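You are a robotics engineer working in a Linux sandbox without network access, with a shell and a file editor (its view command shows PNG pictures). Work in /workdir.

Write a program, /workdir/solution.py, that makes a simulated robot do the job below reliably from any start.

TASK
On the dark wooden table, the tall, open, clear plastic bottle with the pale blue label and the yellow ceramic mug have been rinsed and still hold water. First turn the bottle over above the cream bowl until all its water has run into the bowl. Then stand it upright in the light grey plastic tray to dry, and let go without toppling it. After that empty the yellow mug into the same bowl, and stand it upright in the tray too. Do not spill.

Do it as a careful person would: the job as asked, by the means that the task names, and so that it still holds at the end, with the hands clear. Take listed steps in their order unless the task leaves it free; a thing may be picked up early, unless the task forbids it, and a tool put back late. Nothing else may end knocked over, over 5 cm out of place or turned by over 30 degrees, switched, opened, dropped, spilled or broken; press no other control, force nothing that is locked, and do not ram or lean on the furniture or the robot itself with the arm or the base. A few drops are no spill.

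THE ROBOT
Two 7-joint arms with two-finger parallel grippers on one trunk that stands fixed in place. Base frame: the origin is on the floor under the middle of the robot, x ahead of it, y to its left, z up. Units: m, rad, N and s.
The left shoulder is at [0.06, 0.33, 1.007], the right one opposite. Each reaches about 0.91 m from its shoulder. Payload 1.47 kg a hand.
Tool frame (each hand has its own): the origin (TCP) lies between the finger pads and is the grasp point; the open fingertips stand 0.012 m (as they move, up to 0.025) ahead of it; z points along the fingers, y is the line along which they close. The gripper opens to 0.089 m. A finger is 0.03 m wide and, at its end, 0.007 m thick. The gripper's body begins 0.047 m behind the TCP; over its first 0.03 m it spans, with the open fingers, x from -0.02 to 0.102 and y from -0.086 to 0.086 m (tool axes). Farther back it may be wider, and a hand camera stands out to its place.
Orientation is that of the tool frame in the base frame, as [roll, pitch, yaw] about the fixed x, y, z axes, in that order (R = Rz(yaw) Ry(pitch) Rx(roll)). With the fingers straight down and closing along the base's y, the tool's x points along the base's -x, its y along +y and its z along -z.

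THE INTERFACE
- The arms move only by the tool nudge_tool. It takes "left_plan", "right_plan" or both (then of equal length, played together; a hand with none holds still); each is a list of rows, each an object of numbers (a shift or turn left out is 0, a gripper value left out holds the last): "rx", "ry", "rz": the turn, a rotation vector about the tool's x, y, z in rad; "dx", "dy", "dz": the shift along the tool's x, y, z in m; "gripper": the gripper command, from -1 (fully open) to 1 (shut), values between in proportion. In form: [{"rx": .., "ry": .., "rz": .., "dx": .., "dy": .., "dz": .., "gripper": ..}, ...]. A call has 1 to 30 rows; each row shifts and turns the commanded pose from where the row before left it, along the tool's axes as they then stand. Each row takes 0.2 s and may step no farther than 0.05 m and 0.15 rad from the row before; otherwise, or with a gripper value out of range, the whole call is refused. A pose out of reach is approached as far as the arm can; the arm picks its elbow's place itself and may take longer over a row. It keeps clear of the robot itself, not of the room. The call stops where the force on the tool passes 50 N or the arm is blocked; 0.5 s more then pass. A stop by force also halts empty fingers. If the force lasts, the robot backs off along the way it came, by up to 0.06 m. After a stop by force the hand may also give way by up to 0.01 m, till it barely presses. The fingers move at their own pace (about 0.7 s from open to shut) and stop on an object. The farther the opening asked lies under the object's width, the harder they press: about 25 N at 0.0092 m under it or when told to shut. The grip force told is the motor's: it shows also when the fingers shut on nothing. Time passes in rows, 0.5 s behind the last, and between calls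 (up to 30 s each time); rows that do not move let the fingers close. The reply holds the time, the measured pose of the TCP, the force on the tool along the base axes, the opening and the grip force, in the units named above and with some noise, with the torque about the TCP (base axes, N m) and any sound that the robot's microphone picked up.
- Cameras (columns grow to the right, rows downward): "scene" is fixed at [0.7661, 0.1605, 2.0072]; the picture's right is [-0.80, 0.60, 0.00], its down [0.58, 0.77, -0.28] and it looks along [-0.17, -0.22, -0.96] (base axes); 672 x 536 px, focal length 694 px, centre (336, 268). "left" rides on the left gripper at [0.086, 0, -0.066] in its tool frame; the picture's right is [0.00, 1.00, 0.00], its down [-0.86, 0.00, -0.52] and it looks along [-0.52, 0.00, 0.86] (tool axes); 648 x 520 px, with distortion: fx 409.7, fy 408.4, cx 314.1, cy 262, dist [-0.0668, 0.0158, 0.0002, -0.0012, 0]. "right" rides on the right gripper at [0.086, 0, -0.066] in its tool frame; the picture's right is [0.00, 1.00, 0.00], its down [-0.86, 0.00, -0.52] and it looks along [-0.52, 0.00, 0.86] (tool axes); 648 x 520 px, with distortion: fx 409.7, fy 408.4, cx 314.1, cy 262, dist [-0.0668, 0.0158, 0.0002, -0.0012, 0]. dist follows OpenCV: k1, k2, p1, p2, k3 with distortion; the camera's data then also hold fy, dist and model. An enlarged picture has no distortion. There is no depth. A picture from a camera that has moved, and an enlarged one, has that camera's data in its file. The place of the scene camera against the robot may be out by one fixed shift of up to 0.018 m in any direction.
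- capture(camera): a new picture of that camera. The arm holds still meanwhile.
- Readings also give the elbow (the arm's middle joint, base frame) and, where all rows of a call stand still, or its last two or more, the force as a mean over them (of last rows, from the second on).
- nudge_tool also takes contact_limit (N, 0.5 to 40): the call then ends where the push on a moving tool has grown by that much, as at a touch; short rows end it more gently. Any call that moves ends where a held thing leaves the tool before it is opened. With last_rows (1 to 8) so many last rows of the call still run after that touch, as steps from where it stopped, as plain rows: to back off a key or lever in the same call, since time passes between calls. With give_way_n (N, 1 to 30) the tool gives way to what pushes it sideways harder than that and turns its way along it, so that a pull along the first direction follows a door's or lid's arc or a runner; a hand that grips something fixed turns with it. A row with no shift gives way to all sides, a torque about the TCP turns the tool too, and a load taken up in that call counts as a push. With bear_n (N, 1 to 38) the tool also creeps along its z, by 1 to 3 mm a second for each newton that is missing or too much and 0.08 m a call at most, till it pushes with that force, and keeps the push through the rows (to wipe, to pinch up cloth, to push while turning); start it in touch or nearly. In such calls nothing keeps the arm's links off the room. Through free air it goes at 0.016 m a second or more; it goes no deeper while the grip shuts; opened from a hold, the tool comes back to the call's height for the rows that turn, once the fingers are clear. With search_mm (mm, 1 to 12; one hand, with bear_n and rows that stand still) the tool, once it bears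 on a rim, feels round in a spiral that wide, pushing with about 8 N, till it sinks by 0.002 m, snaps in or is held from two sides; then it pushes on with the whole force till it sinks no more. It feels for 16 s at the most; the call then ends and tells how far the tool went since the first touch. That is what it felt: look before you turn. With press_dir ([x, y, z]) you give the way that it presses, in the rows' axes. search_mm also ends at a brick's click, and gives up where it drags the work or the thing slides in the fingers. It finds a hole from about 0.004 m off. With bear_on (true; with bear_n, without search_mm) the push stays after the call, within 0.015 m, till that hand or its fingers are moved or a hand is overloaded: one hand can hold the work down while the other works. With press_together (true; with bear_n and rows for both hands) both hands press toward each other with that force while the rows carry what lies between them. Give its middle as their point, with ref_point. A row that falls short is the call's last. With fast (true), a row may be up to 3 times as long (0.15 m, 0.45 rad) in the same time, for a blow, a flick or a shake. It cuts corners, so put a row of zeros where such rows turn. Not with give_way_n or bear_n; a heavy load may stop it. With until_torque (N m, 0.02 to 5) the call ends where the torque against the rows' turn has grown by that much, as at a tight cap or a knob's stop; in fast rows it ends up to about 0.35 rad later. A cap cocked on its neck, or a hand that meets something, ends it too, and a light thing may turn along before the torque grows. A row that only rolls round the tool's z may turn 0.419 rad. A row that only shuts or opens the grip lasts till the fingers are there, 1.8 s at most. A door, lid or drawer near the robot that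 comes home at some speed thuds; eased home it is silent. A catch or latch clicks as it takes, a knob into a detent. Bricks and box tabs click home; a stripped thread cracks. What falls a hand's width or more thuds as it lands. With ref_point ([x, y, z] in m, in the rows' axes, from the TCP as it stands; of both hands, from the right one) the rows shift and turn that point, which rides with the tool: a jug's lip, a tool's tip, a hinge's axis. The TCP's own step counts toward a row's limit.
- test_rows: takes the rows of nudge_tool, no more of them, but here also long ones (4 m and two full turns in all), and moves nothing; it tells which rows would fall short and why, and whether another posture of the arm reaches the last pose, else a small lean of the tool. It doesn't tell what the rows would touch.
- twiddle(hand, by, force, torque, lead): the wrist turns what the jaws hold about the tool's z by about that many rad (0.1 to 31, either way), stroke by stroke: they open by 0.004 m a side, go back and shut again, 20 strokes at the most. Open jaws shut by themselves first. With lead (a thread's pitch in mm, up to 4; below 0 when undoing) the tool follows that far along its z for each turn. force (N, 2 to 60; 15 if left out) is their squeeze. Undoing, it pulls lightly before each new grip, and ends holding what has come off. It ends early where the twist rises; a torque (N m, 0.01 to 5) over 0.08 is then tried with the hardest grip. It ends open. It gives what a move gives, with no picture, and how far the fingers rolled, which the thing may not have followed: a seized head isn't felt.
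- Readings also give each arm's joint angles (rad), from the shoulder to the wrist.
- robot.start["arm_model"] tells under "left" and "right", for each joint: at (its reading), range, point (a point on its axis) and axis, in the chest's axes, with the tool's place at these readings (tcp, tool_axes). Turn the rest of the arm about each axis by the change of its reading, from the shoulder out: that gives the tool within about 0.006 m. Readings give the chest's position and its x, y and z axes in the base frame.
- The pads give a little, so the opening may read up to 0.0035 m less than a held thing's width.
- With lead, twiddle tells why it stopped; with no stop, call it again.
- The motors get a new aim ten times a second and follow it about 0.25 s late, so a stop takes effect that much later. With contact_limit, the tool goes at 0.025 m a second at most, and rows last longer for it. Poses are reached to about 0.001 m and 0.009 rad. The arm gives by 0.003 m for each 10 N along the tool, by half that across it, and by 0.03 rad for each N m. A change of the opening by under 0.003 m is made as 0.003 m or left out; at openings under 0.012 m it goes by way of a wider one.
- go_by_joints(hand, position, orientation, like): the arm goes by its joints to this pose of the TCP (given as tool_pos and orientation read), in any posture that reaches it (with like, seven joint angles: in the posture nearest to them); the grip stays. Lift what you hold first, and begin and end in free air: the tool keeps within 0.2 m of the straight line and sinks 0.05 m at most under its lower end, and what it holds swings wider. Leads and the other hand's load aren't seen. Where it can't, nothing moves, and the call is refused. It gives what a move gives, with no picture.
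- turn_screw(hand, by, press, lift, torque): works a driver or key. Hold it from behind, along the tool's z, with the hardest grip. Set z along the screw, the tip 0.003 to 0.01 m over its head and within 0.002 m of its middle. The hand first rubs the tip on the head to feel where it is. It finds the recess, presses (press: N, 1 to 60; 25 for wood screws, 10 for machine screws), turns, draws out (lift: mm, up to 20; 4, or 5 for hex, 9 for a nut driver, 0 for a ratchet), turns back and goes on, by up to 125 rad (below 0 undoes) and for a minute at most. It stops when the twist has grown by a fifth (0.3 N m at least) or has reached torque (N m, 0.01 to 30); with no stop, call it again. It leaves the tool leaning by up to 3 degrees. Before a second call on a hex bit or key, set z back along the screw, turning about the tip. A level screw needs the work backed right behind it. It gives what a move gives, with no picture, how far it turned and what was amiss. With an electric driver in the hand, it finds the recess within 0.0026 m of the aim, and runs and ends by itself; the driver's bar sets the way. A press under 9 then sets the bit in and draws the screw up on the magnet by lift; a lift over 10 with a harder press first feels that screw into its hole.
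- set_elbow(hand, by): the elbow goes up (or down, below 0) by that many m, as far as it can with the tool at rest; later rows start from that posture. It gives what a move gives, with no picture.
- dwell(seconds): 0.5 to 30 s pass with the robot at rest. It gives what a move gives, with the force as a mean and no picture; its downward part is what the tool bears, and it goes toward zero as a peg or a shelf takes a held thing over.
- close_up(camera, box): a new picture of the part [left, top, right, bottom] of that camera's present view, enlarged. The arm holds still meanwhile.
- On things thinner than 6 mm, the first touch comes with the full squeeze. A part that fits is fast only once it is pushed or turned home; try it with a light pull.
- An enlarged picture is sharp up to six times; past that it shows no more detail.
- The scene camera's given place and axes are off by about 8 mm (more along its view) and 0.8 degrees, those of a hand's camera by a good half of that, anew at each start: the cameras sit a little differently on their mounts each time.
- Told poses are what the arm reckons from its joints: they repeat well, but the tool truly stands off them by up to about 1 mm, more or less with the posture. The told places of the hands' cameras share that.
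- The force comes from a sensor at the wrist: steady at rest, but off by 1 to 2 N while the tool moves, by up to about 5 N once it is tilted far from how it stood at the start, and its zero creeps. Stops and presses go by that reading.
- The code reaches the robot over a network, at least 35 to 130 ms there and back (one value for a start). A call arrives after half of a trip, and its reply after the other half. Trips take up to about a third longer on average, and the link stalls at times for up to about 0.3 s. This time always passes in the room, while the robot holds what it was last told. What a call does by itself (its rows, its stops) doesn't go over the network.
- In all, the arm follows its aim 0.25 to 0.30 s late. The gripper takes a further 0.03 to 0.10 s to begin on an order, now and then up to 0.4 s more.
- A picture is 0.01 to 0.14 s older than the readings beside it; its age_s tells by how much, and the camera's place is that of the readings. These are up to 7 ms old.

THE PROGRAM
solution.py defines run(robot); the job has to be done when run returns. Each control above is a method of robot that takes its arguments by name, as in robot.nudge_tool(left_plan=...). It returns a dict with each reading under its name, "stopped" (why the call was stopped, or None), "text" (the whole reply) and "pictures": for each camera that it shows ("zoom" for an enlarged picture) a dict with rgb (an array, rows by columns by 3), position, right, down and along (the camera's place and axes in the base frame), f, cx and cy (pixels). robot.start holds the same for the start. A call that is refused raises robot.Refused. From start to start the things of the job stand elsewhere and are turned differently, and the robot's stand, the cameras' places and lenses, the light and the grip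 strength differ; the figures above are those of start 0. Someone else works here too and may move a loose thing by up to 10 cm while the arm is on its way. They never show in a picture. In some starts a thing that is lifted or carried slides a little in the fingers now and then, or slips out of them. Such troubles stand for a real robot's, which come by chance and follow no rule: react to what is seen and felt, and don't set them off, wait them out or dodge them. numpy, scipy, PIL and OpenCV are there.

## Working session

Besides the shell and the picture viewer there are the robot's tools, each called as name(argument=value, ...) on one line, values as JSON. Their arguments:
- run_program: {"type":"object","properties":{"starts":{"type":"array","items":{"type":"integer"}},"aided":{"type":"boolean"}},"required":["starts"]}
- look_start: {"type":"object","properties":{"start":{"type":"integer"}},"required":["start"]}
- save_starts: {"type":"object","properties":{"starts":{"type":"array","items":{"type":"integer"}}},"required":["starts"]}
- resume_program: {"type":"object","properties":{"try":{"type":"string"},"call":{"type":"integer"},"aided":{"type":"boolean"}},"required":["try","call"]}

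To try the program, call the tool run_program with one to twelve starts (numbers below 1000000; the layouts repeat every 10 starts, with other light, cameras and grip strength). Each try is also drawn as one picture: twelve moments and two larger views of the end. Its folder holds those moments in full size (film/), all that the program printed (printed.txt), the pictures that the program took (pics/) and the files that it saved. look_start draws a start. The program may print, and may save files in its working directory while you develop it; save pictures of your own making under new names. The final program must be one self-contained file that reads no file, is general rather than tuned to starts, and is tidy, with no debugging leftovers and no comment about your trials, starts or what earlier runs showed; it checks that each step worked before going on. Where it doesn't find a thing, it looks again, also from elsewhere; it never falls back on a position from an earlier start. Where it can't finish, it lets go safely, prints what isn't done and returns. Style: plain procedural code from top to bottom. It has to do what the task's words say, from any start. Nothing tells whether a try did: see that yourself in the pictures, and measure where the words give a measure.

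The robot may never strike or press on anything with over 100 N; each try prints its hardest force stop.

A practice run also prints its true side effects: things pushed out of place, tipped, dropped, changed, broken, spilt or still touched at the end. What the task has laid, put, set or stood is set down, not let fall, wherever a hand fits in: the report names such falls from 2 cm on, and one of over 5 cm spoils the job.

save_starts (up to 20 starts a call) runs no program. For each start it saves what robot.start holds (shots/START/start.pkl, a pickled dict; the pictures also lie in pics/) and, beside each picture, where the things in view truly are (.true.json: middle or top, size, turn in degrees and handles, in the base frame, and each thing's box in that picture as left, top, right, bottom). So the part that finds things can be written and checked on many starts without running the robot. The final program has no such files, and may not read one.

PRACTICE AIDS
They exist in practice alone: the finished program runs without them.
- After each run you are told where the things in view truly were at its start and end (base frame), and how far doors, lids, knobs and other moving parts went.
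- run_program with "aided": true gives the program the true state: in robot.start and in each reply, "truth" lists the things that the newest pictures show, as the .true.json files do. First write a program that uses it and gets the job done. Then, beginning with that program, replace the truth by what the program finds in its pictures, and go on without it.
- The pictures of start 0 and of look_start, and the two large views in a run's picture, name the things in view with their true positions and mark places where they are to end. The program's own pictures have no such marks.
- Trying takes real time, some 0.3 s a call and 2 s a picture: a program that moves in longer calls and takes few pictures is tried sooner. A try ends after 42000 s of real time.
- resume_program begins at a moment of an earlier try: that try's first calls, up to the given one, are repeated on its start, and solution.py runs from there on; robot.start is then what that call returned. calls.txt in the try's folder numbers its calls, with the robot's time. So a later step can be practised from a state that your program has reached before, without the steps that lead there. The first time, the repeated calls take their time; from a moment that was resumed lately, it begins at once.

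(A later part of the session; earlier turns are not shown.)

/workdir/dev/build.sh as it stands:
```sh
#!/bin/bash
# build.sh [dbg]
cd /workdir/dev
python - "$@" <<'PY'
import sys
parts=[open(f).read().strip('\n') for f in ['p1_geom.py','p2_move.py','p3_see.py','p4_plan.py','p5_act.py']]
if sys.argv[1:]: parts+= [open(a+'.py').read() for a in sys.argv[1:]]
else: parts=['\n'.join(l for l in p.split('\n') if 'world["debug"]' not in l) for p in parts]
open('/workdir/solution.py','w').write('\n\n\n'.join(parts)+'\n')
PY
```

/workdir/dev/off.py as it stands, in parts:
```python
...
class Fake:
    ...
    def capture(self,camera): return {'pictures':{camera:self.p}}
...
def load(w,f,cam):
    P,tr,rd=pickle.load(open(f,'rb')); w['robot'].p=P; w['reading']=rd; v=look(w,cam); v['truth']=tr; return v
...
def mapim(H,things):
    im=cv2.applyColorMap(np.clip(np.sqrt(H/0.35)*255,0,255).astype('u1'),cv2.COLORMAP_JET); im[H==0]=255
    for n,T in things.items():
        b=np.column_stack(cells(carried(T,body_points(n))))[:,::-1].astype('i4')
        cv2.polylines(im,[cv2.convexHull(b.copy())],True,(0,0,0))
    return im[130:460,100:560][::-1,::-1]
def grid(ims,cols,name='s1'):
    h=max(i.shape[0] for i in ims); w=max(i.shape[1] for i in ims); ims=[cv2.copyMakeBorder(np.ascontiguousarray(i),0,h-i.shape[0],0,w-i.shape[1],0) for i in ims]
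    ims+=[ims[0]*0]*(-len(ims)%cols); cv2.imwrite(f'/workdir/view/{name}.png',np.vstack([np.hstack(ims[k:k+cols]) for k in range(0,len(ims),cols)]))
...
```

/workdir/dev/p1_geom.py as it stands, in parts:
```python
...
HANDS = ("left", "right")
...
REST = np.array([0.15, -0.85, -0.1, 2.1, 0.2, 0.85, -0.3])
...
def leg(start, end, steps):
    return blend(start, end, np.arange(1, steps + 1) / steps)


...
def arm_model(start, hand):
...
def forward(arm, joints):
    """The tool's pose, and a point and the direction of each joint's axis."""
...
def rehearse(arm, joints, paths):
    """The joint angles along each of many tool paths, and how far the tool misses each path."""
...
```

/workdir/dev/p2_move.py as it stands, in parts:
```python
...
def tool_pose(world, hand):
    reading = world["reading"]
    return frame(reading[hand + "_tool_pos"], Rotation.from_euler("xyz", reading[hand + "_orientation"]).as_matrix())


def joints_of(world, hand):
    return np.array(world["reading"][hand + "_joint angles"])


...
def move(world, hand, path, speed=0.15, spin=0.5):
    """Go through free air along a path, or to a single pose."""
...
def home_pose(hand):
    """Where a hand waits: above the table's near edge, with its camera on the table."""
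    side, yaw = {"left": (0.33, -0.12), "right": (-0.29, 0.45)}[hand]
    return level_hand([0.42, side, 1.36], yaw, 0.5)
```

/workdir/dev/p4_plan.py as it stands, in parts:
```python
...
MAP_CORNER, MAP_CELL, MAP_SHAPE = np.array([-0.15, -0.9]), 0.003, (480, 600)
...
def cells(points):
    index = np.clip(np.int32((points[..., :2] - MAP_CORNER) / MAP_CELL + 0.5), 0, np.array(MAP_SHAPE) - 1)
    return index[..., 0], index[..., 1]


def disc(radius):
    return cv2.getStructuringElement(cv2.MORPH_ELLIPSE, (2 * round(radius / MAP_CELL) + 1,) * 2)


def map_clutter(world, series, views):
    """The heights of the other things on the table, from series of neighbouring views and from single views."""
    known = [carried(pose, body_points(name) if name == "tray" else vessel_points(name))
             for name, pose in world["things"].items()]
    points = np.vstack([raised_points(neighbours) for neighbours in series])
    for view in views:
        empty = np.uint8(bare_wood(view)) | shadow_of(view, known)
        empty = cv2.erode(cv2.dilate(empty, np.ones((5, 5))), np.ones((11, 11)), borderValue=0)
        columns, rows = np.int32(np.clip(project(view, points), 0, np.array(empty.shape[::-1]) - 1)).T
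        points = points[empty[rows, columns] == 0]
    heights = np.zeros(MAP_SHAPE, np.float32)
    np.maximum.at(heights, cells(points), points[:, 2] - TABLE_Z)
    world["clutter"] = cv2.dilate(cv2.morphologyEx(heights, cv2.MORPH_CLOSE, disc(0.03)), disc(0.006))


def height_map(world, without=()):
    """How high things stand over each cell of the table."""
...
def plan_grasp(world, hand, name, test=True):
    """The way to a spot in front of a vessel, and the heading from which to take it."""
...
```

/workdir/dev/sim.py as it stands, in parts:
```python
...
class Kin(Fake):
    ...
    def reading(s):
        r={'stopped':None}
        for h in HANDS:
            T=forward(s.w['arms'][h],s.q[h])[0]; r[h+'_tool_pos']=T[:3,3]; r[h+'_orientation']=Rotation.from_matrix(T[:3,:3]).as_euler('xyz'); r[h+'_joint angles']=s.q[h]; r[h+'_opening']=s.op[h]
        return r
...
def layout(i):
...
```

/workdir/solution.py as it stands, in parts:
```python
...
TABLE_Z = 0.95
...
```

View /workdir/view/s1.png

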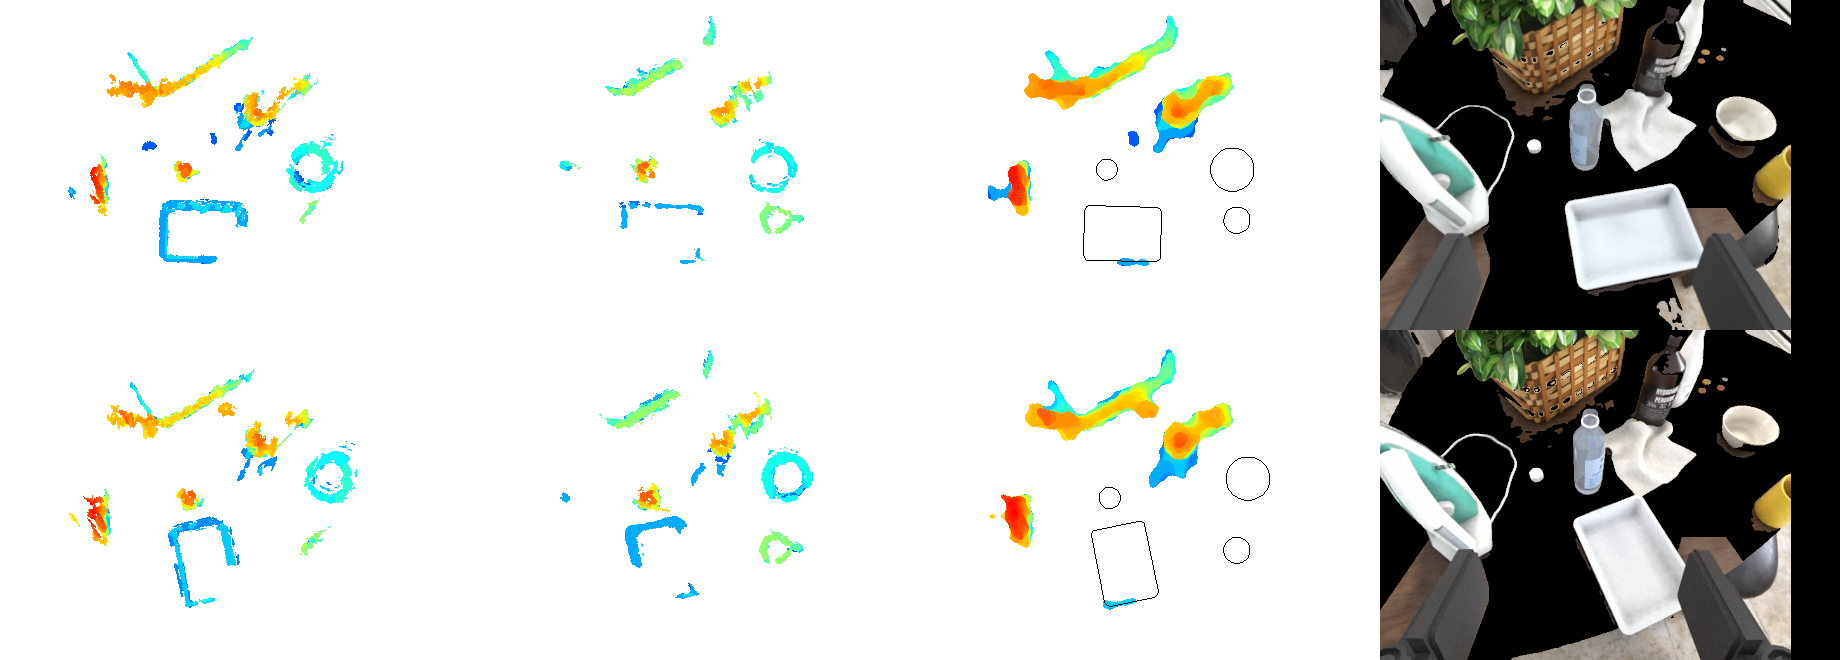

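```bash
cd /workdir/dev && python - <<'EOF'
s=open('p4_plan.py').read()
s=s.replace('''    heights = np.zeros(MAP_SHAPE, np.float32)
    np.maximum.at(heights, cells(points), points[:, 2] - TABLE_Z)
''','''    heights = np.zeros(MAP_SHAPE, np.float32)
    np.maximum.at(heights, cells(points), points[:, 2] - TABLE_Z)
    heights[cv2.dilate(height_map(world), disc(0.015)) > 0] = 0
''')
open('p4_plan.py','w').write(s)
EOF
./build.sh dbg
```

```text
(no output)
```

run_program(starts=[31,30], aided=true)

```text
start 31: the program ran to its end; ended at 105 s after 62 calls; force stops 0; side effects: none; picture: runs/008_start31/film.png
truly, at the start (base frame, m): rubbing alcohol bottle middle [0.715, 0.22, 1.059], turned 161.0 degrees; prep bowl middle [0.719, -0.155, 0.978], turned 46.0 degrees; takeout tray middle [0.524, 0.172, 0.967], turned -91.0 degrees; yellow mug middle [0.57, -0.189, 0.998], turned -90.0 degrees
truly, at the end (base frame, m): rubbing alcohol bottle middle [0.542, 0.22, 1.063], turned 153.0 degrees; prep bowl middle [0.719, -0.155, 0.978], turned 46.0 degrees; takeout tray middle [0.524, 0.172, 0.967], turned -91.0 degrees; yellow mug middle [0.57, -0.189, 0.998], turned -90.0 degrees; iron heat dial middle [0.65, 0.496, 1.063], turned to 0.0 degrees (shut 0.0, open 270.0); steam iron middle [0.647, 0.494, 1.092], turned 22.0 degrees
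truly, parts that move: iron heat dial turns from 0 (shut) to 270 (open) degrees: 0 at the start, 0 to 0 on the way, 0 at the end; spray starch bottle trigger turns from 0 (shut) to 20 (open) degrees: -0 at the start, -0 to -0 on the way, -0 at the end
Not done: the right arm has no clear way

start 30: the program ran to its end; ended at 54 s after 35 calls; force stops 0; side effects: alcohol is still touched; picture: runs/008_start30/film.png
truly, at the start (base frame, m): rubbing alcohol bottle middle [0.725, 0.214, 1.059], turned -16.0 degrees; prep bowl middle [0.782, -0.203, 0.978], turned -51.0 degrees; takeout tray middle [0.528, 0.168, 0.967], turned 12.0 degrees; yellow mug middle [0.57, -0.189, 0.998], turned -90.0 degrees; iron heat dial middle [0.65, 0.496, 1.063], turned to 0.0 degrees (shut 0.0, open 270.0)
truly, at the end (base frame, m): rubbing alcohol bottle middle [0.726, 0.213, 1.178], turned -17.0 degrees; prep bowl middle [0.782, -0.203, 0.978], turned -51.0 degrees; takeout tray middle [0.528, 0.168, 0.967], turned 12.0 degrees; yellow mug middle [0.57, -0.189, 0.998], turned -90.0 degrees; rubbing alcohol bottle cap middle [0.77, 0.33, 0.958], turned -90.0 degrees; peroxide bottle cap middle [0.9, -0.001, 1.17], turned -90.0 degrees; white rag middle [0.796, 0.049, 0.96], its own corners [[0.663, 0.11, 0.951], [0.756, -0.076, 0.951], [0.927, -0.002, 0.95], [0.856, 0.164, 0.951]], 72% lying open; peroxide bottle middle [0.9, 0.0, 1.063], turned -90.0 degrees; iron heat dial middle [0.65, 0.496, 1.063], turned to 0.0 degrees (shut 0.0, open 270.0); steam iron middle [0.647, 0.495, 1.092], turned 22.0 degrees; artificial ivy basket middle [1.12, 0.22, 1.112], turned -58.0 degrees; spray starch bottle middle [0.97, -0.1, 1.085], turned 125.0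 degrees; spray starch bottle trigger middle [0.989, -0.128, 1.175], turned to -0.0 degrees (shut 0.0, open 20.0)
truly, parts that move: iron heat dial turns from 0 (shut) to 270 (open) degrees: 0 at the start, 0 to 0 on the way, 0 at the end; spray starch bottle trigger turns from 0 (shut) to 20 (open) degrees: -0 at the start, -0 to -0 on the way, -0 at the end
Not done: there is no spot at which to hand the bottle over
```

```bash
cd /workdir/runs && tail -n +26 008_start31/log.txt | grep -v sight | cut -c1-230; echo; tail -n +26 008_start30/log.txt | grep -v sight| cut -c1-220 | tail -32; cd ../dev; cat > maps.py <<'EOF'
exec(open('off.py').read())
grid([mapim(*pickle.load(open(f'/workdir/runs/{r}/map.pkl','rb'))) for r in sys.argv[1:]],4)
EOF
python maps.py 008_start31 008_start30
```

```text
  == bottle [0.72  0.218 0.95 ] yaw 0 err [ 4.66  -1.699] call 21 10.7s
  == mug [ 0.566 -0.174  0.95 ] yaw -90 err [-3.68  -4.277] call 21 10.7s
  == bowl [ 0.719 -0.158  0.95 ] yaw 0 err [ 0.101 -3.132] call 21 10.7s
  == tray [0.527 0.172 0.95 ] yaw 89 err [ 3.459 -0.357] call 21 10.7s
  ## grasp ['left', 'bottle'] n12 tot 1.6 room 0.018 arm 0.011 spare 0.79 step 0.19 {}  0.4s
      q 9:[-1.5 -0.9  1.4  1.4 -0.4  0.9  1.2] 19:[-1.4 -1.2  1.6  1.9 -0.3  0.6  1.6] 27:[-1.7 -1.   1.5  1.7 -0.4  0.6  1.5]
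 23 t39 l 12 [0.649 0.147 1.309] q[-1.5 -0.9  1.4  1.4 -0.3  0.9  1.2] F[0.1, 0.3, -1.1] op 0.0888 0.0  
  == bottle [0.718 0.218 0.95 ] yaw 0 err [ 3.044 -2.228] call 24 0.1s
 25 t41 l 7 [0.649 0.148 1.16 ] q[-1.4 -1.1  1.5  1.8 -0.3  0.7  1.5] F[0.3, 0.4, -1.0] op 0.0888 0.1  
  == bottle [0.718 0.218 0.95 ] yaw 0 err [ 3.08  -2.216] call 26 0.1s
 27 t43 l 6 [0.649 0.148 1.06 ] q[-1.4 -1.3  1.6  1.9 -0.3  0.6  1.6] F[0.3, 0.3, -0.7] op 0.0888 0.0  
  == bottle [0.717 0.222 0.95 ] yaw 0 err [1.902 2.083] call 28 0.1s
 29 t44 l 4 [0.674 0.179 1.056] q[-1.5 -1.3  1.6  1.9 -0.3  0.5  1.6] F[0.4, 0.1, -0.7] op 0.0888 0.1  
  == bottle [0.716 0.222 0.95 ] yaw 0 err [1.481 1.566] call 30 0.1s
 31 t46 l 7 [0.717 0.222 1.049] q[-1.7 -1.3  1.6  1.8 -0.3  0.4  1.6] F[0.2, 0.2, -1.0] op 0.0888 0.1  
 32 t48 l 3 [0.717 0.222 1.05 ] q[-1.7 -1.3  1.6  1.8 -0.3  0.4  1.6] F[0.1, 0.2, -1.0] op 0.0592 27.3  
 33 t51 l 10 [0.716 0.222 1.17 ] q[-1.7 -1.1  1.5  1.7 -0.3  0.5  1.4] F[0.2, 0.4, -1.9] op 0.0588 26.4   inhand [ 0.254  0.118 -3.391] tilt 0 vs 0
  ** pick_up done, call 33
  == bowl [ 0.717 -0.159  0.95 ] yaw 0 err [-1.828 -3.774] call 34 0.1s
  ## pour ['left', 'bottle'] n11 tot 1.7 room 0.030 arm 0.040 spare 0.70 step 0.20 {'yaw': np.float64(0.0), 'side': np.float64(-90.0)} [97 63 38 20  7  1  0  0  0  0  0] 0.9s
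      q 11:[-1.7 -1.   1.8  1.3 -0.3  0.2  1.3] 29:[-1.7 -1.1  1.8  1.4 -1.2  0.3 -0.5]
 36 t54 l 9 [0.717 0.022 1.167] q[-1.6 -1.   1.6  1.6 -0.3  0.3  1.4] F[0.0, 0.4, -2.0] op 0.0588 26.3   inhand [-0.387 -0.338 -3.789] tilt 0 vs 0
  == bowl [ 0.72  -0.161  0.95 ] yaw 0 err [ 0.973 -5.642] call 37 0.1s
 38 t56 l 7 [ 0.716 -0.121  1.166] q[-1.7 -1.   1.8  1.3 -0.3  0.2  1.3] F[-0.4, 0.7, -2.3] op 0.0588 26.6   inhand [-0.402 -0.294 -3.14 ] tilt 0 vs 0
  == bowl [ 0.717 -0.159  0.95 ] yaw 0 err [-1.848 -4.18 ] call 41 0.4s
 42 t60 l 14 [ 0.717 -0.025  1.08 ] q[-1.6 -1.2  1.6  1.7 -0.8 -0.   0.9] F[-0.2, 0.4, -2.2] op 0.058 24.8   inhand [ 0.197  0.595 -4.161] tilt 64 vs 64
  == bowl [ 0.72  -0.161  0.95 ] yaw 0 err [ 0.99  -5.918] call 43 0.1s
 44 t65 l 20 [ 0.717 -0.019  1.059] q[-1.6 -1.3  1.5  1.7 -0.9 -0.   0.7] F[-0.4, 0.5, -2.2] op 0.058 24.9   inhand [ 0.194  0.281 -4.237] tilt 92 vs 92
 45 t69 l 19 [ 0.716 -0.041  1.091] q[-1.6 -1.2  1.6  1.6 -1.1  0.1  0.3] F[-0.6, 0.5, -2.0] op 0.058 24.0   inhand [-0.248 -0.665 -4.32 ] tilt 118 vs 118
 46 t72 l 13 [ 0.718 -0.1    1.134] q[-1.7 -1.1  1.8  1.4 -1.2  0.3 -0.5] F[-0.8, 0.9, -1.8] op 0.058 23.9   inhand [-0.698  0.082 -3.591] tilt 155 vs 155
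 47 t76 l 15 [ 0.718 -0.1    1.134] q[-1.7 -1.1  1.8  1.4 -1.2  0.3 -0.5] F[-0.7, 0.7, -1.6] op 0.058 24.2   inhand [-0.174  0.112 -3.746] tilt 155 vs 155
 48 t83 l 30 [ 0.717 -0.122  1.167] q[-1.7 -1.   1.8  1.3 -0.3  0.2  1.3] F[-0.3, 0.4, -2.0] op 0.058 23.9   inhand [-0.039  0.612 -4.412] tilt 1 vs 0
  ** pour done, call 48
  == tray [0.526 0.172 0.95 ] yaw 88 err [ 2.458 -0.41 ] call 50 0.3s
  ## set ['left', 'bottle'] n69 tot -20.0 room 0.012 arm 0.050 spare 0.76 step 0.10 {'yaw': np.float64(45.0)}  0.7s
      q 13:[-1.  -1.1  1.2  2.3 -0.4  0.6  1.4] 17:[-1.1 -1.3  1.4  2.4 -0.4  0.5  1.7] 27:[-0.8 -1.   1.   1.9 -0.4  1.   1.2]
 52 t86 l 10 [0.617 0.074 1.171] q[-1.2 -1.1  1.4  2.  -0.4  0.4  1.4] F[0.2, 0.2, -1.5] op 0.058 23.8   inhand [-0.022 -0.431 -4.261] tilt 1 vs 0
  == tray [0.526 0.173 0.95 ] yaw 88 err [2.379 0.611] call 53 0.1s
 54 t89 l 8 [0.543 0.22  1.174] q[-1.  -1.1  1.2  2.3 -0.4  0.6  1.4] F[0.3, 0.3, -1.3] op 0.058 23.9   inhand [-0.532  0.188 -4.225] tilt 1 vs 0
  == tray [0.527 0.172 0.95 ] yaw 88 err [3.195 0.054] call 55 0.1s
 56 t91 l 8 [0.544 0.222 1.078] q[-1.  -1.2  1.4  2.4 -0.4  0.5  1.6] F[0.2, 0.3, -1.3] op 0.058 23.6   inhand [-0.393 -0.516 -3.876] tilt 1 vs 0
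 57 t95 l 20 [0.544 0.222 1.054] q[-1.1 -1.3  1.4  2.4 -0.4  0.5  1.7] F[0.5, 0.1, -0.5] op 0.058 23.8 stopped in row 19 (left hand): the force on the tool changed by as much as was asked; the commanded pose now lies on the row's 
 58 t97 l 3 [0.544 0.222 1.054] q[-1.1 -1.3  1.4  2.4 -0.4  0.5  1.7] F[0.3, 0.2, -0.8] op 0.0888 0.0  
 59 t99 l 10 [0.474 0.152 1.064] q[-0.8 -1.2  1.4  2.4 -0.3  0.8  1.6] F[0.4, 0.4, -0.8] op 0.0888 0.1  
 60 t102 l 11 [0.474 0.151 1.31 ] q[-0.8 -1.   1.   1.9 -0.4  1.   1.2] F[0.6, 0.2, -0.8] op 0.0888 0.0  
  ## home ['left'] n3 tot 0.5 room 0.030 arm 0.160 spare 1.02 step 0.05 {}  0.3s
      q 23:[ 0.2 -0.9 -0.1  2.1 -0.1  0.8 -0. ]
 62 t105 l 11 [0.42 0.33 1.36] q[ 0.3 -0.9 -0.1  2.1 -0.1  0.8 -0. ] F[-0.2, 0.2, -1.0] op 0.0888 0.0  
  ** set_down done, call 62
  ** stand_in_tray done, call 62
  !! plan_grasp ['right', 'mug'] the right arm has no clear way
  !! pick_up ['right', 'mug'] the right arm has no clear way

  == tray [0.527 0.165 0.95 ] yaw 12 err [-0.597 -3.169] call 21 10.1s
  ## grasp ['left', 'bottle'] n24 tot 1.3 room 0.018 arm 0.016 spare 0.70 step 0.17 {}  0.4s
      q 9:[ 1.6 -0.9 -1.2  1.9  0.   0.3 -0.9] 19:[ 1.7 -1.3 -1.5  2.3 -0.1 -0.  -1.2] 27:[ 2.  -1.1 -1.5  1.9  0.  -0.  -1.1]
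 23 t40 l 11 [0.655 0.279 1.31 ] q[ 1.6 -0.9 -1.2  1.9  0.   0.3 -0.8] F[0.4, -0.3, 0.5] op 0.0888 0.1  
  == bottle [0.724 0.211 0.95 ] yaw 0 err [-1.37 -3.1 ] call 24 0.1s
 25 t42 l 7 [0.653 0.279 1.159] q[ 1.6 -1.2 -1.3  2.2 -0.1  0.1 -1. ] F[0.2, 0.2, 0.7] op 0.0888 0.0  
  == bottle [0.724 0.211 0.95 ] yaw 0 err [-1.367 -3.103] call 26 0.1s
 27 t44 l 6 [0.654 0.281 1.06 ] q[ 1.7 -1.3 -1.5  2.3 -0.2 -0.  -1.2] F[0.3, 0.4, 0.9] op 0.0888 0.0  
  == bottle [0.726 0.211 0.95 ] yaw 0 err [ 0.92  -3.296] call 28 0.1s
 29 t46 l 4 [0.684 0.253 1.056] q[ 1.8 -1.3 -1.6  2.2 -0.2 -0.1 -1.2] F[0.2, 0.2, 0.7] op 0.0888 0.1  
  == bottle [0.726 0.212 0.95 ] yaw 0 err [ 0.814 -2.477] call 30 0.1s
 31 t48 l 7 [0.726 0.211 1.05 ] q[ 2.  -1.3 -1.6  2.  -0.2 -0.1 -1.2] F[0.4, 0.1, 0.3] op 0.0888 0.1  
 32 t50 l 3 [0.725 0.211 1.051] q[ 2.  -1.3 -1.6  2.  -0.2 -0.1 -1.2] F[-0.3, 0.4, 0.6] op 0.0596 24.8  
 33 t52 l 10 [0.726 0.211 1.169] q[ 2.  -1.1 -1.5  1.9 -0.1 -0.  -1. ] F[0.3, 0.0, -0.6] op 0.0596 24.4   inhand [-0.49  -0.172 -1.921] tilt 0 vs 0
  ** pick_up done, call 33
  == bowl [ 0.783 -0.203  0.95 ] yaw 0 err [ 0.966 -0.062] call 34 0.1s
  !! plan_pour ['left', 'bottle'] the left arm has no clear way
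  !! pour ['left', 'bottle'] the left arm has no clear way
  !! plan_set_down ['left', 'bottle'] the left arm has no clear way
  !! plan_set_down ['left', 'bottle'] the left arm has no clear way
  !! plan_set_down ['left', 'bottle'] the left arm has no clear way
  !! plan_set_down ['left', 'bottle'] the left arm has no clear way
  !! plan_set_down ['left', 'bottle'] the left arm has no clear way
  !! plan_set_down ['left', 'bottle'] the left arm has no clear way
  !! plan_set_down ['left', 'bottle'] the left arm has no clear way
  !! plan_set_down ['left', 'bottle'] the left arm has no clear way
  !! plan_set_down ['left', 'bottle'] the left arm has no clear way
  !! plan_set_down ['left', 'bottle'] the left arm has no clear way
  !! plan_set_down ['left', 'bottle'] the left arm has no clear way
  !! plan_set_down ['left', 'bottle'] the left arm has no clear way
  !! plan_set_down ['left', 'bottle'] the left arm has no clear way
  !! hand_over ['left', 'bottle'] there is no spot at which to hand the bottle over
```

View /workdir/view/s1.png

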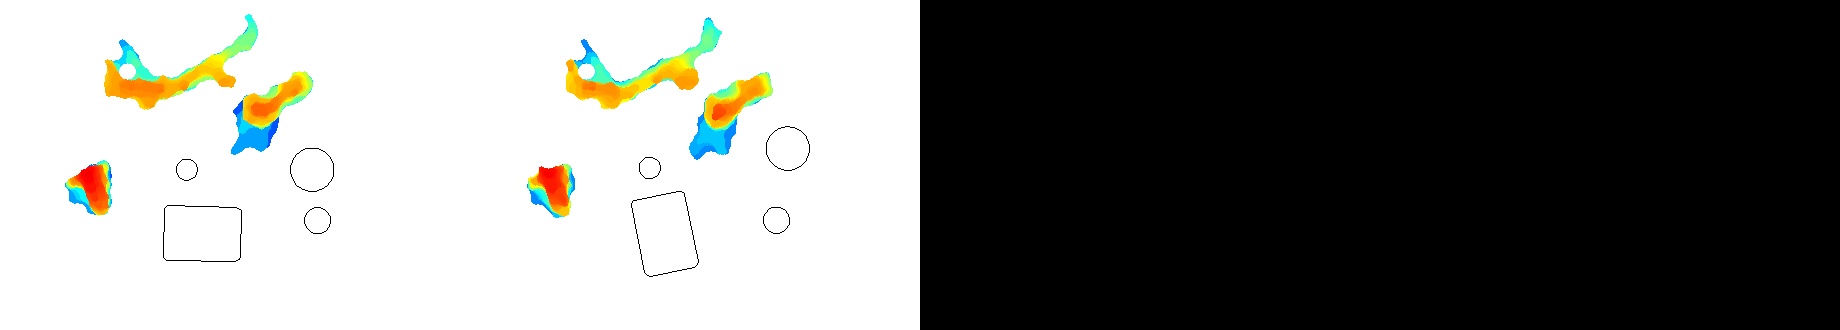

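```bash
cd /workdir/runs && for r in 003 004 005; do echo == $r; cut -c1-420 ${r}_start1/printed.txt | tail -14; done; cat ../dev/e2.py; tail -22 003_start1/solution.py
```

```text
== 003
  File "solution.py", line 85, in run
    joints(robot,'right',pr,Rr)
    ~~~~~~^^^^^^^^^^^^^^^^^^^^^
  File "solution.py", line 67, in joints
    return log(robot.go_by_joints(hand=h,position=[float(x) for x in p],orientation=[float(x) for x in Rot.from_matrix(R).as_euler('xyz')],**kw),h,tag)
               ~~~~~~~~~~~~~~~~~~^^^^^^^^^^^^^^^^^^^^^^^^^^^^^^^^^^^^^^^^^^^^^^^^^^^^^^^^^^^^^^^^^^^^^^^^^^^^^^^^^^^^^^^^^^^^^^^^^^^^^^^^^^^^^^^
    return self._answer()
           ~~~~~~~~~~~~^^
Refused: it found no way there; nothing moved
== 004
  File "solution.py", line 84, in run
    joints(robot,'left',g,R,q)
    ~~~~~~^^^^^^^^^^^^^^^^^^^^
  File "solution.py", line 67, in joints
    return log(robot.go_by_joints(hand=h,position=[float(x) for x in p],orientation=[float(x) for x in Rot.from_matrix(R).as_euler('xyz')],**kw),h,tag)
               ~~~~~~~~~~~~~~~~~~^^^^^^^^^^^^^^^^^^^^^^^^^^^^^^^^^^^^^^^^^^^^^^^^^^^^^^^^^^^^^^^^^^^^^^^^^^^^^^^^^^^^^^^^^^^^^^^^^^^^^^^^^^^^^^^
    return self._answer()
           ~~~~~~~~~~~~^^
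Refused: it found no way there; nothing moved
== 005
[ 0.194  0.195  0.013  1.431 -1.664  0.358  1.674] 2.1507858653580447e-05
zmin 1.2570703744740823
jp t6.7 None [0.551 0.235 1.331] q [ 0.815 -0.19  -0.281  1.489 -0.745  1.377 -0.909] F [0.0, -0.2, 0.3] T [0.02, 0.01, 0.0] op 0.0888 0.1
jp t13.3 None [0.693 0.225 1.387] q [ 0.644  0.042 -0.314  1.454 -1.286  0.763  0.639] F [0.1, 0.0, 0.0] T [0.04, -0.03, -0.01] op 0.0888 0.0
jp t17.9 None [0.76  0.2   1.331] q [ 0.531  0.208 -0.396  1.428 -1.593  0.288  1.686] F [-0.3, 0.0, 0.1] T [0.03, -0.03, 0.01] op 0.0888 0.1
grip t20.1 None [0.76 0.2  1.33] q [ 0.532  0.208 -0.396  1.429 -1.593  0.29   1.686] F [-0.2, 0.1, 0.1] T [0.03, -0.03, -0.01] op 0.0588 0.1
grip t22.0 None [0.76 0.2  1.33] q [ 0.532  0.208 -0.396  1.429 -1.593  0.29   1.686] F [-0.2, 0.0, 0.2] T [0.03, -0.02, 0.01] op 0.0 22.1
grip t24.1 None [0.76 0.2  1.33] q [ 0.532  0.208 -0.396  1.429 -1.593  0.29   1.686] F [-0.1, 0.0, 0.3] T [0.03, 0.0, 0.01] op 0.0888 0.2
 t29.7 None [0.76 0.2  1.33] q [ 0.592  0.213 -0.464  1.429 -1.583  0.286  0.113] F [-0.1, -0.1, 0.3] T [0.02, 0.0, 0.02] op 0.0888 0.0
 t36.0 None [0.76 0.2  1.33] q [ 0.569  0.211 -0.438  1.429 -1.581  0.284 -1.457] F [0.0, 0.0, 0.1] T [0.03, -0.03, 0.01] op 0.0888 0.0
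 t42.3 None [0.76 0.2  1.33] q [ 0.546  0.209 -0.415  1.428 -1.585  0.281 -3.037] F [0.0, -0.3, 0.2] T [0.03, -0.02, 0.04] op 0.0888 0.1
def jpath(robot,h,A,q2,tag='jp'):
    q=np.array(S['r'][h+'_joint angles']); n=int(np.abs(q2-q).sum()/0.12)+2
    poses=[fk(A,q+k*(q2-q))[:2] for k in np.linspace(0,1,n+1)[1:]]
    print('zmin',min(p[2] for p,_ in poses))
    return follow(robot,h,poses,tag)
def run(robot):
    s=robot.start; S['r']=s
    B=arm_of(s,'left')
    R=side(0.15,0.02); g=np.array([0.76,0.2,1.33])
    q,e=ik(B,[0.2,0.25,0.0,2.03,-2.4,0.8,2.5],g,R); print(q,e)
    jpath(robot,'left',B,q)
    def both(n): snap(robot,'scene','s'+n); snap(robot,'left','l'+n)
    both('0')
    grip(robot,'left',-0.32);both('1')
    grip(robot,'left',1);both('1b')
    grip(robot,'left',-1)
    goto(robot,'left',g,R@rot([0,0,np.pi/2]));both('2')
    goto(robot,'left',g,R@rot([0,0,np.pi]));both('3')
    goto(robot,'left',g,R@rot([0,0,1.5*np.pi]));both('4')
    r=robot.capture(camera=cam) if box is None else robot.close_up(camera=cam,box=box)
    p=r['pictures'][cam if box is None else 'zoom']
    Image.fromarray(p['rgb']).save(name+'.png'); pickle.dump((p,{k:v for k,v in r.items() if k!='pictures'}),open(name+'.pkl','wb'))
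    return r
def run(robot):
    s=robot.start; S['r']=s
    # right hand looks along +y at the left hand
    A=arm_of(s,'right'); B=arm_of(s,'left')
    Rr=side(1.2,-0.5); pr=np.array([0.45,-0.2,1.35])
    cam=pr+Rr@[0.086,0,-0.066]; al=Rr@[-0.52,0,0.855]; print(cam,al)
    joints(robot,'right',pr,Rr)
    c=cam+0.5*al
    R=side(1.2-np.pi/2,0.0); g=c+0.14*R[:,2]
    q,e=ik(B,[0.2,0.25,0.0,2.03,2.4,0.8,-2.5],g,R); print(q,e)
    joints(robot,'left',g,R,q)
    snap(robot,'right','g0'); snap(robot,'scene','s0')
    goto(robot,'left',g,R@rot([0,0,-np.pi/2]))
    snap(robot,'right','g1'); snap(robot,'scene','s1')
    grip(robot,'left',-0.35)
    snap(robot,'right','g2')
    goto(robot,'left',g,R@rot([0,0,-np.pi]))
    snap(robot,'right','g3')
```

```bash
cd /workdir/dev && cat > t13.py <<'EOF'
exec(open('sim.py').read())
for hand,name,lay in (('left','bottle',1),('left','bottle',8),('right','mug',1),('right','bottle',3)):
    w=layout(lay); arm=w['arms'][hand]
    q=rehearse(arm,REST,leg(forward(arm,REST)[0],home_pose(hand),4)[None])[0][0,-1]
    def null(q):
        T,p,a=forward(arm,q); n=np.linalg.svd(np.hstack([np.cross(a,T[:3,3]-p),a]).T)[2][-1]; return n*np.sign(n[0])
    print(hand,name,'null',null(q).round(2))
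    Q={0:q}
    for sg in (1,-1):
        p=q
        for k in range(1,21):
            p=rehearse(arm,p+sg*0.1*null(p),home_pose(hand)[None,None])[0][0,-1]
            if k%4==0: Q[sg*k]=p
    for k in sorted(Q):
        w['robot'].q[hand]=Q[k]; w['reading']=w['robot'].reading(); e=forward(arm,Q[k])[1][3]
        try:
            way,yaw=plan_grasp(w,hand,name); d=w['debug']; b=d['best']; print(k,Q[k].round(1),e.round(2),f"n{np.isfinite(d['total']).sum()} yaw {np.degrees(yaw):.0f} tot {d['total'][b]:.1f} arm {d['arm_room'][b]:.3f} step {d['steps'][b].max():.2f}",d['tracks'][b,23].round(1))
        except Trouble: print(k,Q[k].round(1),e.round(2),'none')
EOF
python t13.py
```

```text
left bottle null [ 0.58 -0.02 -0.25  0.02 -0.62 -0.06  0.45]
-20 [-1.3 -1.1  0.3  2.   1.2  1.5 -0.9] [0.01 0.11 1.2 ] n12 yaw -30 tot 1.3 arm 0.055 step 0.16 [-1.9 -0.5  1.8  2.1  2.5  1.  -2.2]
-16 [-1.  -1.   0.3  2.1  1.   1.3 -0.8] [-0.04  0.14  1.21] n12 yaw -38 tot 1.2 arm 0.081 step 0.11 [-0.7  0.3  0.7  2.   2.1  0.7 -2.5]
-12 [-0.7 -0.9  0.2  2.1  0.8  1.1 -0.7] [-0.08  0.18  1.22] n13 yaw -38 tot 1.2 arm 0.077 step 0.12 [-0.3  0.2  0.3  2.   2.2  0.8 -2.5]
-8 [-0.5 -0.9  0.1  2.1  0.6  1.  -0.5] [-0.11  0.23  1.23] n9 yaw -38 tot 1.2 arm 0.072 step 0.14 [ 0.2  0.2 -0.2  2.   2.2  0.8 -2.4]
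-4 [-0.2 -0.9  0.1  2.1  0.4  0.9 -0.4] [-0.13  0.28  1.23] n6 yaw -38 tot 1.3 arm 0.062 step 0.17 [ 0.9  0.4 -1.   2.   2.3  1.  -2.3]
0 [ 0.  -0.9 -0.   2.1  0.1  0.8 -0.2] [-0.13  0.34  1.23] n5 yaw -38 tot 1.3 arm 0.018 step 0.20 [ 2.  -1.3 -1.5  2.1  0.4 -0.4 -1.7]
4 [ 0.2 -0.9 -0.1  2.1 -0.1  0.8 -0. ] [-0.13  0.39  1.23] n16 yaw 38 tot 1.3 arm 0.020 step 0.16 [-1.6 -1.2  1.6  1.9 -0.5  0.2  1.8]
8 [ 0.5 -0.9 -0.2  2.1 -0.4  0.9  0.2] [-0.12  0.43  1.22] n19 yaw 30 tot 1.4 arm 0.062 step 0.16 [-1.7 -1.   1.6  1.9 -1.2  0.2  2.3]
12 [ 0.7 -1.  -0.3  2.1 -0.6  1.   0.3] [-0.09  0.48  1.21] n24 yaw 30 tot 1.3 arm 0.061 step 0.16 [ 0.1  0.3  0.4  1.9 -2.   1.1  2.3]
16 [ 1.  -1.1 -0.4  2.1 -0.8  1.1  0.5] [-0.06  0.53  1.19] n30 yaw 30 tot 1.2 arm 0.063 step 0.14 [ 0.4  0.3  0.   1.9 -1.9  1.   2.3]
20 [ 1.2 -1.1 -0.4  2.1 -1.   1.3  0.6] [-0.01  0.57  1.18] n31 yaw 30 tot 1.2 arm 0.065 step 0.13 [ 0.7  0.3 -0.3  1.9 -1.9  0.9  2.3]
left bottle null [ 0.58 -0.02 -0.25  0.02 -0.62 -0.06  0.45]
-20 [-1.3 -1.1  0.3  2.   1.2  1.5 -0.9] [0.01 0.11 1.2 ] n6 yaw 0 tot 1.5 arm 0.044 step 0.10 [-1.7 -1.3  1.5  2.3  2.8  0.8 -1.6]
-16 [-1.  -1.   0.3  2.1  1.   1.3 -0.8] [-0.04  0.14  1.21] n7 yaw 0 tot 1.6 arm 0.058 step 0.14 [-1.7 -1.1  1.5  2.3  2.8  0.8 -1.8]
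-12 [-0.7 -0.9  0.2  2.1  0.8  1.1 -0.7] [-0.08  0.18  1.22] n8 yaw 0 tot 2.0 arm 0.100 step 0.22 [-1.7 -0.6  1.6  2.2  2.9  0.6 -2.3]
-8 [-0.5 -0.9  0.1  2.1  0.6  1.  -0.5] [-0.11  0.23  1.23] n3 yaw -7 tot 2.9 arm 0.014 step 0.50 [ 1.9 -1.1 -1.6  2.4  0.2 -0.9 -1.2]
-4 [-0.2 -0.9  0.1  2.1  0.4  0.9 -0.4] [-0.13  0.28  1.23] n1 yaw -7 tot 3.0 arm 0.002 step 0.24 [ 1.9 -0.9 -1.7  2.4  0.1 -0.9 -0.9]
0 [ 0.  -0.9 -0.   2.1  0.1  0.8 -0.2] [-0.13  0.34  1.23] n11 yaw 38 tot 1.7 arm 0.014 step 0.17 [-1.7 -1.3  1.5  2.3  0.  -0.1  1.3]
4 [ 0.2 -0.9 -0.1  2.1 -0.1  0.8 -0. ] [-0.13  0.39  1.23] n25 yaw 38 tot 1.5 arm 0.045 step 0.13 [-1.7 -1.3  1.5  2.3 -0.4 -0.1  1.6]
8 [ 0.5 -0.9 -0.2  2.1 -0.4  0.9  0.2] [-0.12  0.43  1.22] n20 yaw 15 tot 1.4 arm 0.025 step 0.16 [-1.9 -1.2  1.5  2.4 -0.2 -0.8  1.4]
12 [ 0.7 -1.  -0.3  2.1 -0.6  1.   0.3] [-0.09  0.48  1.21] n27 yaw 45 tot 1.5 arm 0.062 step 0.16 [-0.1  0.2  0.4  2.1 -1.9  1.2  2.3]
16 [ 1.  -1.1 -0.4  2.1 -0.8  1.1  0.5] [-0.06  0.53  1.19] n31 yaw 45 tot 1.5 arm 0.063 step 0.14 [ 0.3  0.2  0.   2.1 -1.8  1.1  2.3]
20 [ 1.2 -1.1 -0.4  2.1 -1.   1.3  0.6] [-0.01  0.57  1.18] n32 yaw 45 tot 1.5 arm 0.065 step 0.13 [ 0.7  0.2 -0.4  2.  -1.8  1.1  2.3]
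right mug null [ 0.6  -0.09 -0.25  0.03 -0.61 -0.11  0.44]
-20 [-1.1 -0.9  0.3  2.   1.2  1.6 -1. ] [-0.02 -0.14  1.23] none
-16 [-0.8 -0.9  0.2  2.   1.1  1.4 -1. ] [-0.06 -0.18  1.24] none
-12 [-0.5 -0.8  0.1  2.   0.9  1.2 -0.9] [-0.09 -0.23  1.24] none
-8 [-0.2 -0.8  0.   2.1  0.7  1.1 -0.7] [-0.11 -0.29  1.24] none
-4 [ 0.  -0.8 -0.1  2.1  0.5  1.  -0.6] [-0.12 -0.34  1.24] none
0 [ 0.3 -0.9 -0.2  2.1  0.3  0.9 -0.4] [-0.12 -0.39  1.24] n7 yaw -45 tot 0.9 arm 0.040 step 0.17 [-1.2 -1.3  1.5  2.2  0.1  0.6  1.3]
4 [ 0.5 -0.9 -0.3  2.1  0.   0.9 -0.3] [-0.11 -0.44  1.23] n7 yaw -45 tot 1.0 arm 0.062 step 0.20 [-1.1 -1.   1.5  2.2 -0.3  0.6  1.6]
8 [ 0.7 -1.  -0.4  2.1 -0.3  0.9 -0.1] [-0.09 -0.48  1.21] n6 yaw -45 tot 1.2 arm 0.086 step 0.31 [-1.2 -0.7  1.7  2.1 -0.8  0.8  2. ]
12 [ 1.  -1.  -0.4  2.1 -0.5  1.   0.1] [-0.06 -0.53  1.2 ] n6 yaw -45 tot 1.2 arm 0.109 step 0.31 [-0.   0.2  0.8  2.1 -1.5  1.5  2.2]
16 [ 1.2 -1.1 -0.4  2.1 -0.7  1.1  0.3] [-0.01 -0.56  1.18] n7 yaw -45 tot 1.0 arm 0.108 step 0.19 [ 0.5  0.2  0.3  2.1 -1.4  1.4  2.2]
20 [ 1.4 -1.2 -0.4  2.  -1.   1.2  0.4] [ 0.04 -0.59  1.15] n7 yaw -45 tot 1.0 arm 0.107 step 0.17 [ 0.9  0.2 -0.2  2.1 -1.3  1.3  2.2]
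right bottle null [ 0.6  -0.09 -0.25  0.03 -0.61 -0.11  0.44]
-20 [-1.1 -0.9  0.3  2.   1.2  1.6 -1. ] [-0.02 -0.14  1.23] none
-16 [-0.8 -0.9  0.2  2.   1.1  1.4 -1. ] [-0.06 -0.18  1.24] n1 yaw 15 tot 3.0 arm 0.004 step 0.10 [-1.4 -1.5  1.5  1.9  2.7  0.5 -1.3]
-12 [-0.5 -0.8  0.1  2.   0.9  1.2 -0.9] [-0.09 -0.23  1.24] n2 yaw 15 tot 2.7 arm 0.031 step 0.21 [-1.4 -1.4  1.6  1.9  2.8  0.4 -1.5]
-8 [-0.2 -0.8  0.   2.1  0.7  1.1 -0.7] [-0.11 -0.29  1.24] none
-4 [ 0.  -0.8 -0.1  2.1  0.5  1.  -0.6] [-0.12 -0.34  1.24] none
0 [ 0.3 -0.9 -0.2  2.1  0.3  0.9 -0.4] [-0.12 -0.39  1.24] n14 yaw -15 tot 1.1 arm 0.017 step 0.20 [-1.4 -1.4  1.6  1.9  0.1  0.1  1.2]
4 [ 0.5 -0.9 -0.3  2.1  0.   0.9 -0.3] [-0.11 -0.44  1.23] n20 yaw -15 tot 1.0 arm 0.031 step 0.16 [-1.4 -1.3  1.6  1.9 -0.1  0.1  1.5]
8 [ 0.7 -1.  -0.4  2.1 -0.3  0.9 -0.1] [-0.09 -0.48  1.21] n21 yaw -15 tot 1.1 arm 0.068 step 0.17 [-1.4 -1.2  1.6  1.9 -0.7  0.1  1.9]
12 [ 1.  -1.  -0.4  2.1 -0.5  1.   0.1] [-0.06 -0.53  1.2 ] n22 yaw -15 tot 1.1 arm 0.090 step 0.22 [ 0.2  0.4  0.6  1.8 -2.   1.2  2.2]
16 [ 1.2 -1.1 -0.4  2.1 -0.7  1.1  0.3] [-0.01 -0.56  1.18] n23 yaw -15 tot 1.1 arm 0.094 step 0.18 [ 0.6  0.4  0.2  1.8 -1.9  1.1  2.2]
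20 [ 1.4 -1.2 -0.4  2.  -1.   1.2  0.4] [ 0.04 -0.59  1.15] n20 yaw -15 tot 1.0 arm 0.096 step 0.16 [ 0.8  0.4 -0.2  1.8 -1.8  1.   2.3]
```

```bash
cd /workdir/dev && sed -i 's/^REST = .*/REST = np.array([1.15, -1.1, -0.4, 2.05, -0.85, 1.15, 0.45])/' p1_geom.py && cat > e4.py <<'EOF'
def run(robot):
    np.set_printoptions(precision=2,suppress=True)
    w={"robot":robot,"reading":robot.start,"arms":{h:arm_model(robot.start,h) for h in HANDS},"held":{}}
    def gbj(h,like,tag):
        arm=w['arms'][h]; q=rehearse(arm,like,leg(forward(arm,like)[0],home_pose(h),4)[None])[0][0,-1]; t=w['reading']['time']
        try:
            w['reading']=robot.go_by_joints(hand=h,position=home_pose(h)[:3,3].tolist(),orientation=Rotation.from_matrix(home_pose(h)[:3,:3]).as_euler('xyz').tolist(),like=q.tolist())
            print(tag,h,'ok %.1fs'%(w['reading']['time']-t),q,joints_of(w,h),w['reading']['stopped'],np.abs(tool_pose(w,h)-home_pose(h)).max().round(4))
        except robot.Refused as e: print(tag,h,'refused',e)
    for h in HANDS:
        gbj(h,REST,'start')
        if np.abs(tool_pose(w,h)-home_pose(h)).max()>0.02:
            arm=w['arms'][h]; q=rehearse(arm,REST,leg(forward(arm,REST)[0],home_pose(h),4)[None])[0][0,-1]
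            move(w,h,forward(arm,np.linspace(joints_of(w,h),q,25)[1:])[0]); print('rows',joints_of(w,h)); gbj(h,REST,'after rows')
    h='right'
    gbj(h,np.array([0.,-.8,-.1,2.1,.5,1,-.6]),'in'); gbj(h,REST,'out'); gbj(h,REST,'same')
    w['reading']=robot.set_elbow(hand=h,by=0.04); print(joints_of(w,h),w['reading']['right_elbow'])
    w['reading']=robot.set_elbow(hand=h,by=-0.04); print(joints_of(w,h),w['reading']['right_elbow'])
    cv2.imwrite('scene.png',robot.capture(camera='scene')['pictures']['scene']['rgb'][...,::-1])
EOF
./build.sh e4; (python t10.py 0 1 2 3 4 > /tmp/a.txt 2>&1 & python t10.py 5 6 7 8 9 > /tmp/b.txt 2>&1; wait) ; head -30 /tmp/a.txt | cut -c1-170
```

```text
0
  bottle left grasp yaw 30 n19 tot 1.5 room 0.012 arm 0.054 spare 0.82 step 0.23 q [-0.4  0.3  0.9  1.8 -1.9  1.1  1.9]
  FAIL the left arm has no clear way
  mug right grasp yaw -45 n7 tot 1.0 room 0.030 arm 0.057 spare 0.94 step 0.18 q [-1.1 -1.   1.3  2.  -0.3  0.8  1.4]
     pour yaw 0 side 60 lift [64 47 33 25 19 15 11  8  6  3  2] n23 tot 2.8 room 0.030 arm 0.117 spare 0.51 step 0.21 q [-2.3 -0.9  2.5  1.1 -0.9  1.3 -0.5]
     set yaw 15 spot [0.484 0.159] n47 tot 1.6 room 0.018 arm 0.065 spare 0.82 step 0.16 q [-0.2 -0.5  1.   1.8 -0.6  0.6  1.1]
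     home low 1.319 [ 0.8 -1.  -0.4  2.1 -0.3  0.9 -0. ] maxv 1.1 t 2
1
  bottle left grasp yaw 30 n19 tot 1.3 room 0.018 arm 0.056 spare 0.81 step 0.21 q [-0.4  0.2  0.9  1.8 -1.9  1.1  2. ]
     pour yaw -7 side -90 lift [132  98  61  30   9   1   0   0   0   0   0] n19 tot 2.1 room 0.030 arm 0.049 spare 0.63 step 0.18 q [ 0.3  0.6  0.5  1.4 -2.3  0.9 -0.5]
     set yaw 38 spot [0.54  0.222] n62 tot -19.8 room 0.012 arm 0.104 spare 0.72 step 0.13 q [-0.1 -0.6  0.8  2.  -1.1  1.2  1.6]
     home low 1.320 [ 0.7 -1.  -0.3  2.1 -0.6  1.   0.3] maxv 1.0 t 2
  mug right grasp yaw -45 n7 tot 1.0 room 0.030 arm 0.057 spare 0.94 step 0.18 q [-1.1 -1.   1.3  2.  -0.3  0.8  1.4]
     pour yaw 0 side 60 lift [64 47 33 25 19 15 11  8  6  3  2] n36 tot 2.5 room 0.030 arm 0.081 spare 0.77 step 0.16 q [-2.  -0.9  2.2  1.3 -0.7  1.2 -0.5]
     set yaw 15 spot [0.513 0.128] n22 tot 2.1 room 0.012 arm 0.066 spare 0.76 step 0.12 q [-0.1 -0.5  0.9  1.9 -0.6  0.5  1.1]
     home low 1.319 [ 0.8 -1.  -0.4  2.1 -0.3  0.9 -0. ] maxv 1.0 t 2
2
  bottle left grasp yaw 38 n19 tot 1.3 room 0.018 arm 0.057 spare 0.80 step 0.21 q [-0.5  0.2  0.8  1.8 -1.8  1.1  2. ]
     pour yaw 22 side -90 lift [126  92  55  26   7   1   0   0   0   0   0] n38 tot 2.0 room 0.030 arm 0.079 spare 0.97 step 0.19 q [ 0.3  0.5  0.7  1.7 -2.   1.6 -0.7]
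     set yaw 45 spot [0.536 0.27 ] n67 tot -20.9 room 0.012 arm 0.104 spare 0.73 step 0.13 q [-0.1 -0.5  0.8  2.  -1.1  1.3  1.6]
     home low 1.320 [ 0.7 -1.  -0.3  2.1 -0.6  1.   0.4] maxv 1.1 t 2
  mug right grasp yaw -45 n6 tot 1.0 room 0.030 arm 0.053 spare 0.84 step 0.20 q [-1.  -1.1  1.3  2.  -0.2  0.9  1.3]
     pour yaw 15 side 60 lift [62 44 32 24 19 15 11  8  6  3  2] n38 tot 2.3 room 0.030 arm 0.132 spare 0.83 step 0.25 q [ 0.1  0.7  0.9  1.5 -1.7  1.8 -0.2]
     set yaw 15 spot [0.51  0.176] n19 tot 2.4 room 0.012 arm 0.113 spare 0.81 step 0.29 q [-0.  -0.2  1.1  1.7 -1.   0.8  1.3]
     home low 1.318 [ 0.9 -1.  -0.4  2.1 -0.4  0.9  0. ] maxv 1.2 t 2
3
  bottle right grasp yaw -15 n20 tot 1.1 room 0.030 arm 0.027 spare 0.68 step 0.16 q [-1.4 -1.1  1.5  1.8 -0.1  0.2  1.2]
     pour yaw 7 side 75 lift [92 59 32 14  6  1  0  0  0  0  0] n26 tot 1.9 room 0.030 arm 0.015 spare 0.50 step 0.12 q [-1.9 -1.5  1.1  1.9 -1.2 -0.5 -0.1]
     set yaw 22 spot [0.572 0.255] n63 tot -21.1 room 0.012 arm 0.022 spare 0.76 step 0.12 q [-1.  -0.7  1.5  1.6 -0.2  0.1  0.9]
     home low 1.318 [ 0.7 -0.9 -0.3  2.1 -0.2  0.9 -0.1] maxv 0.7 t 2
```

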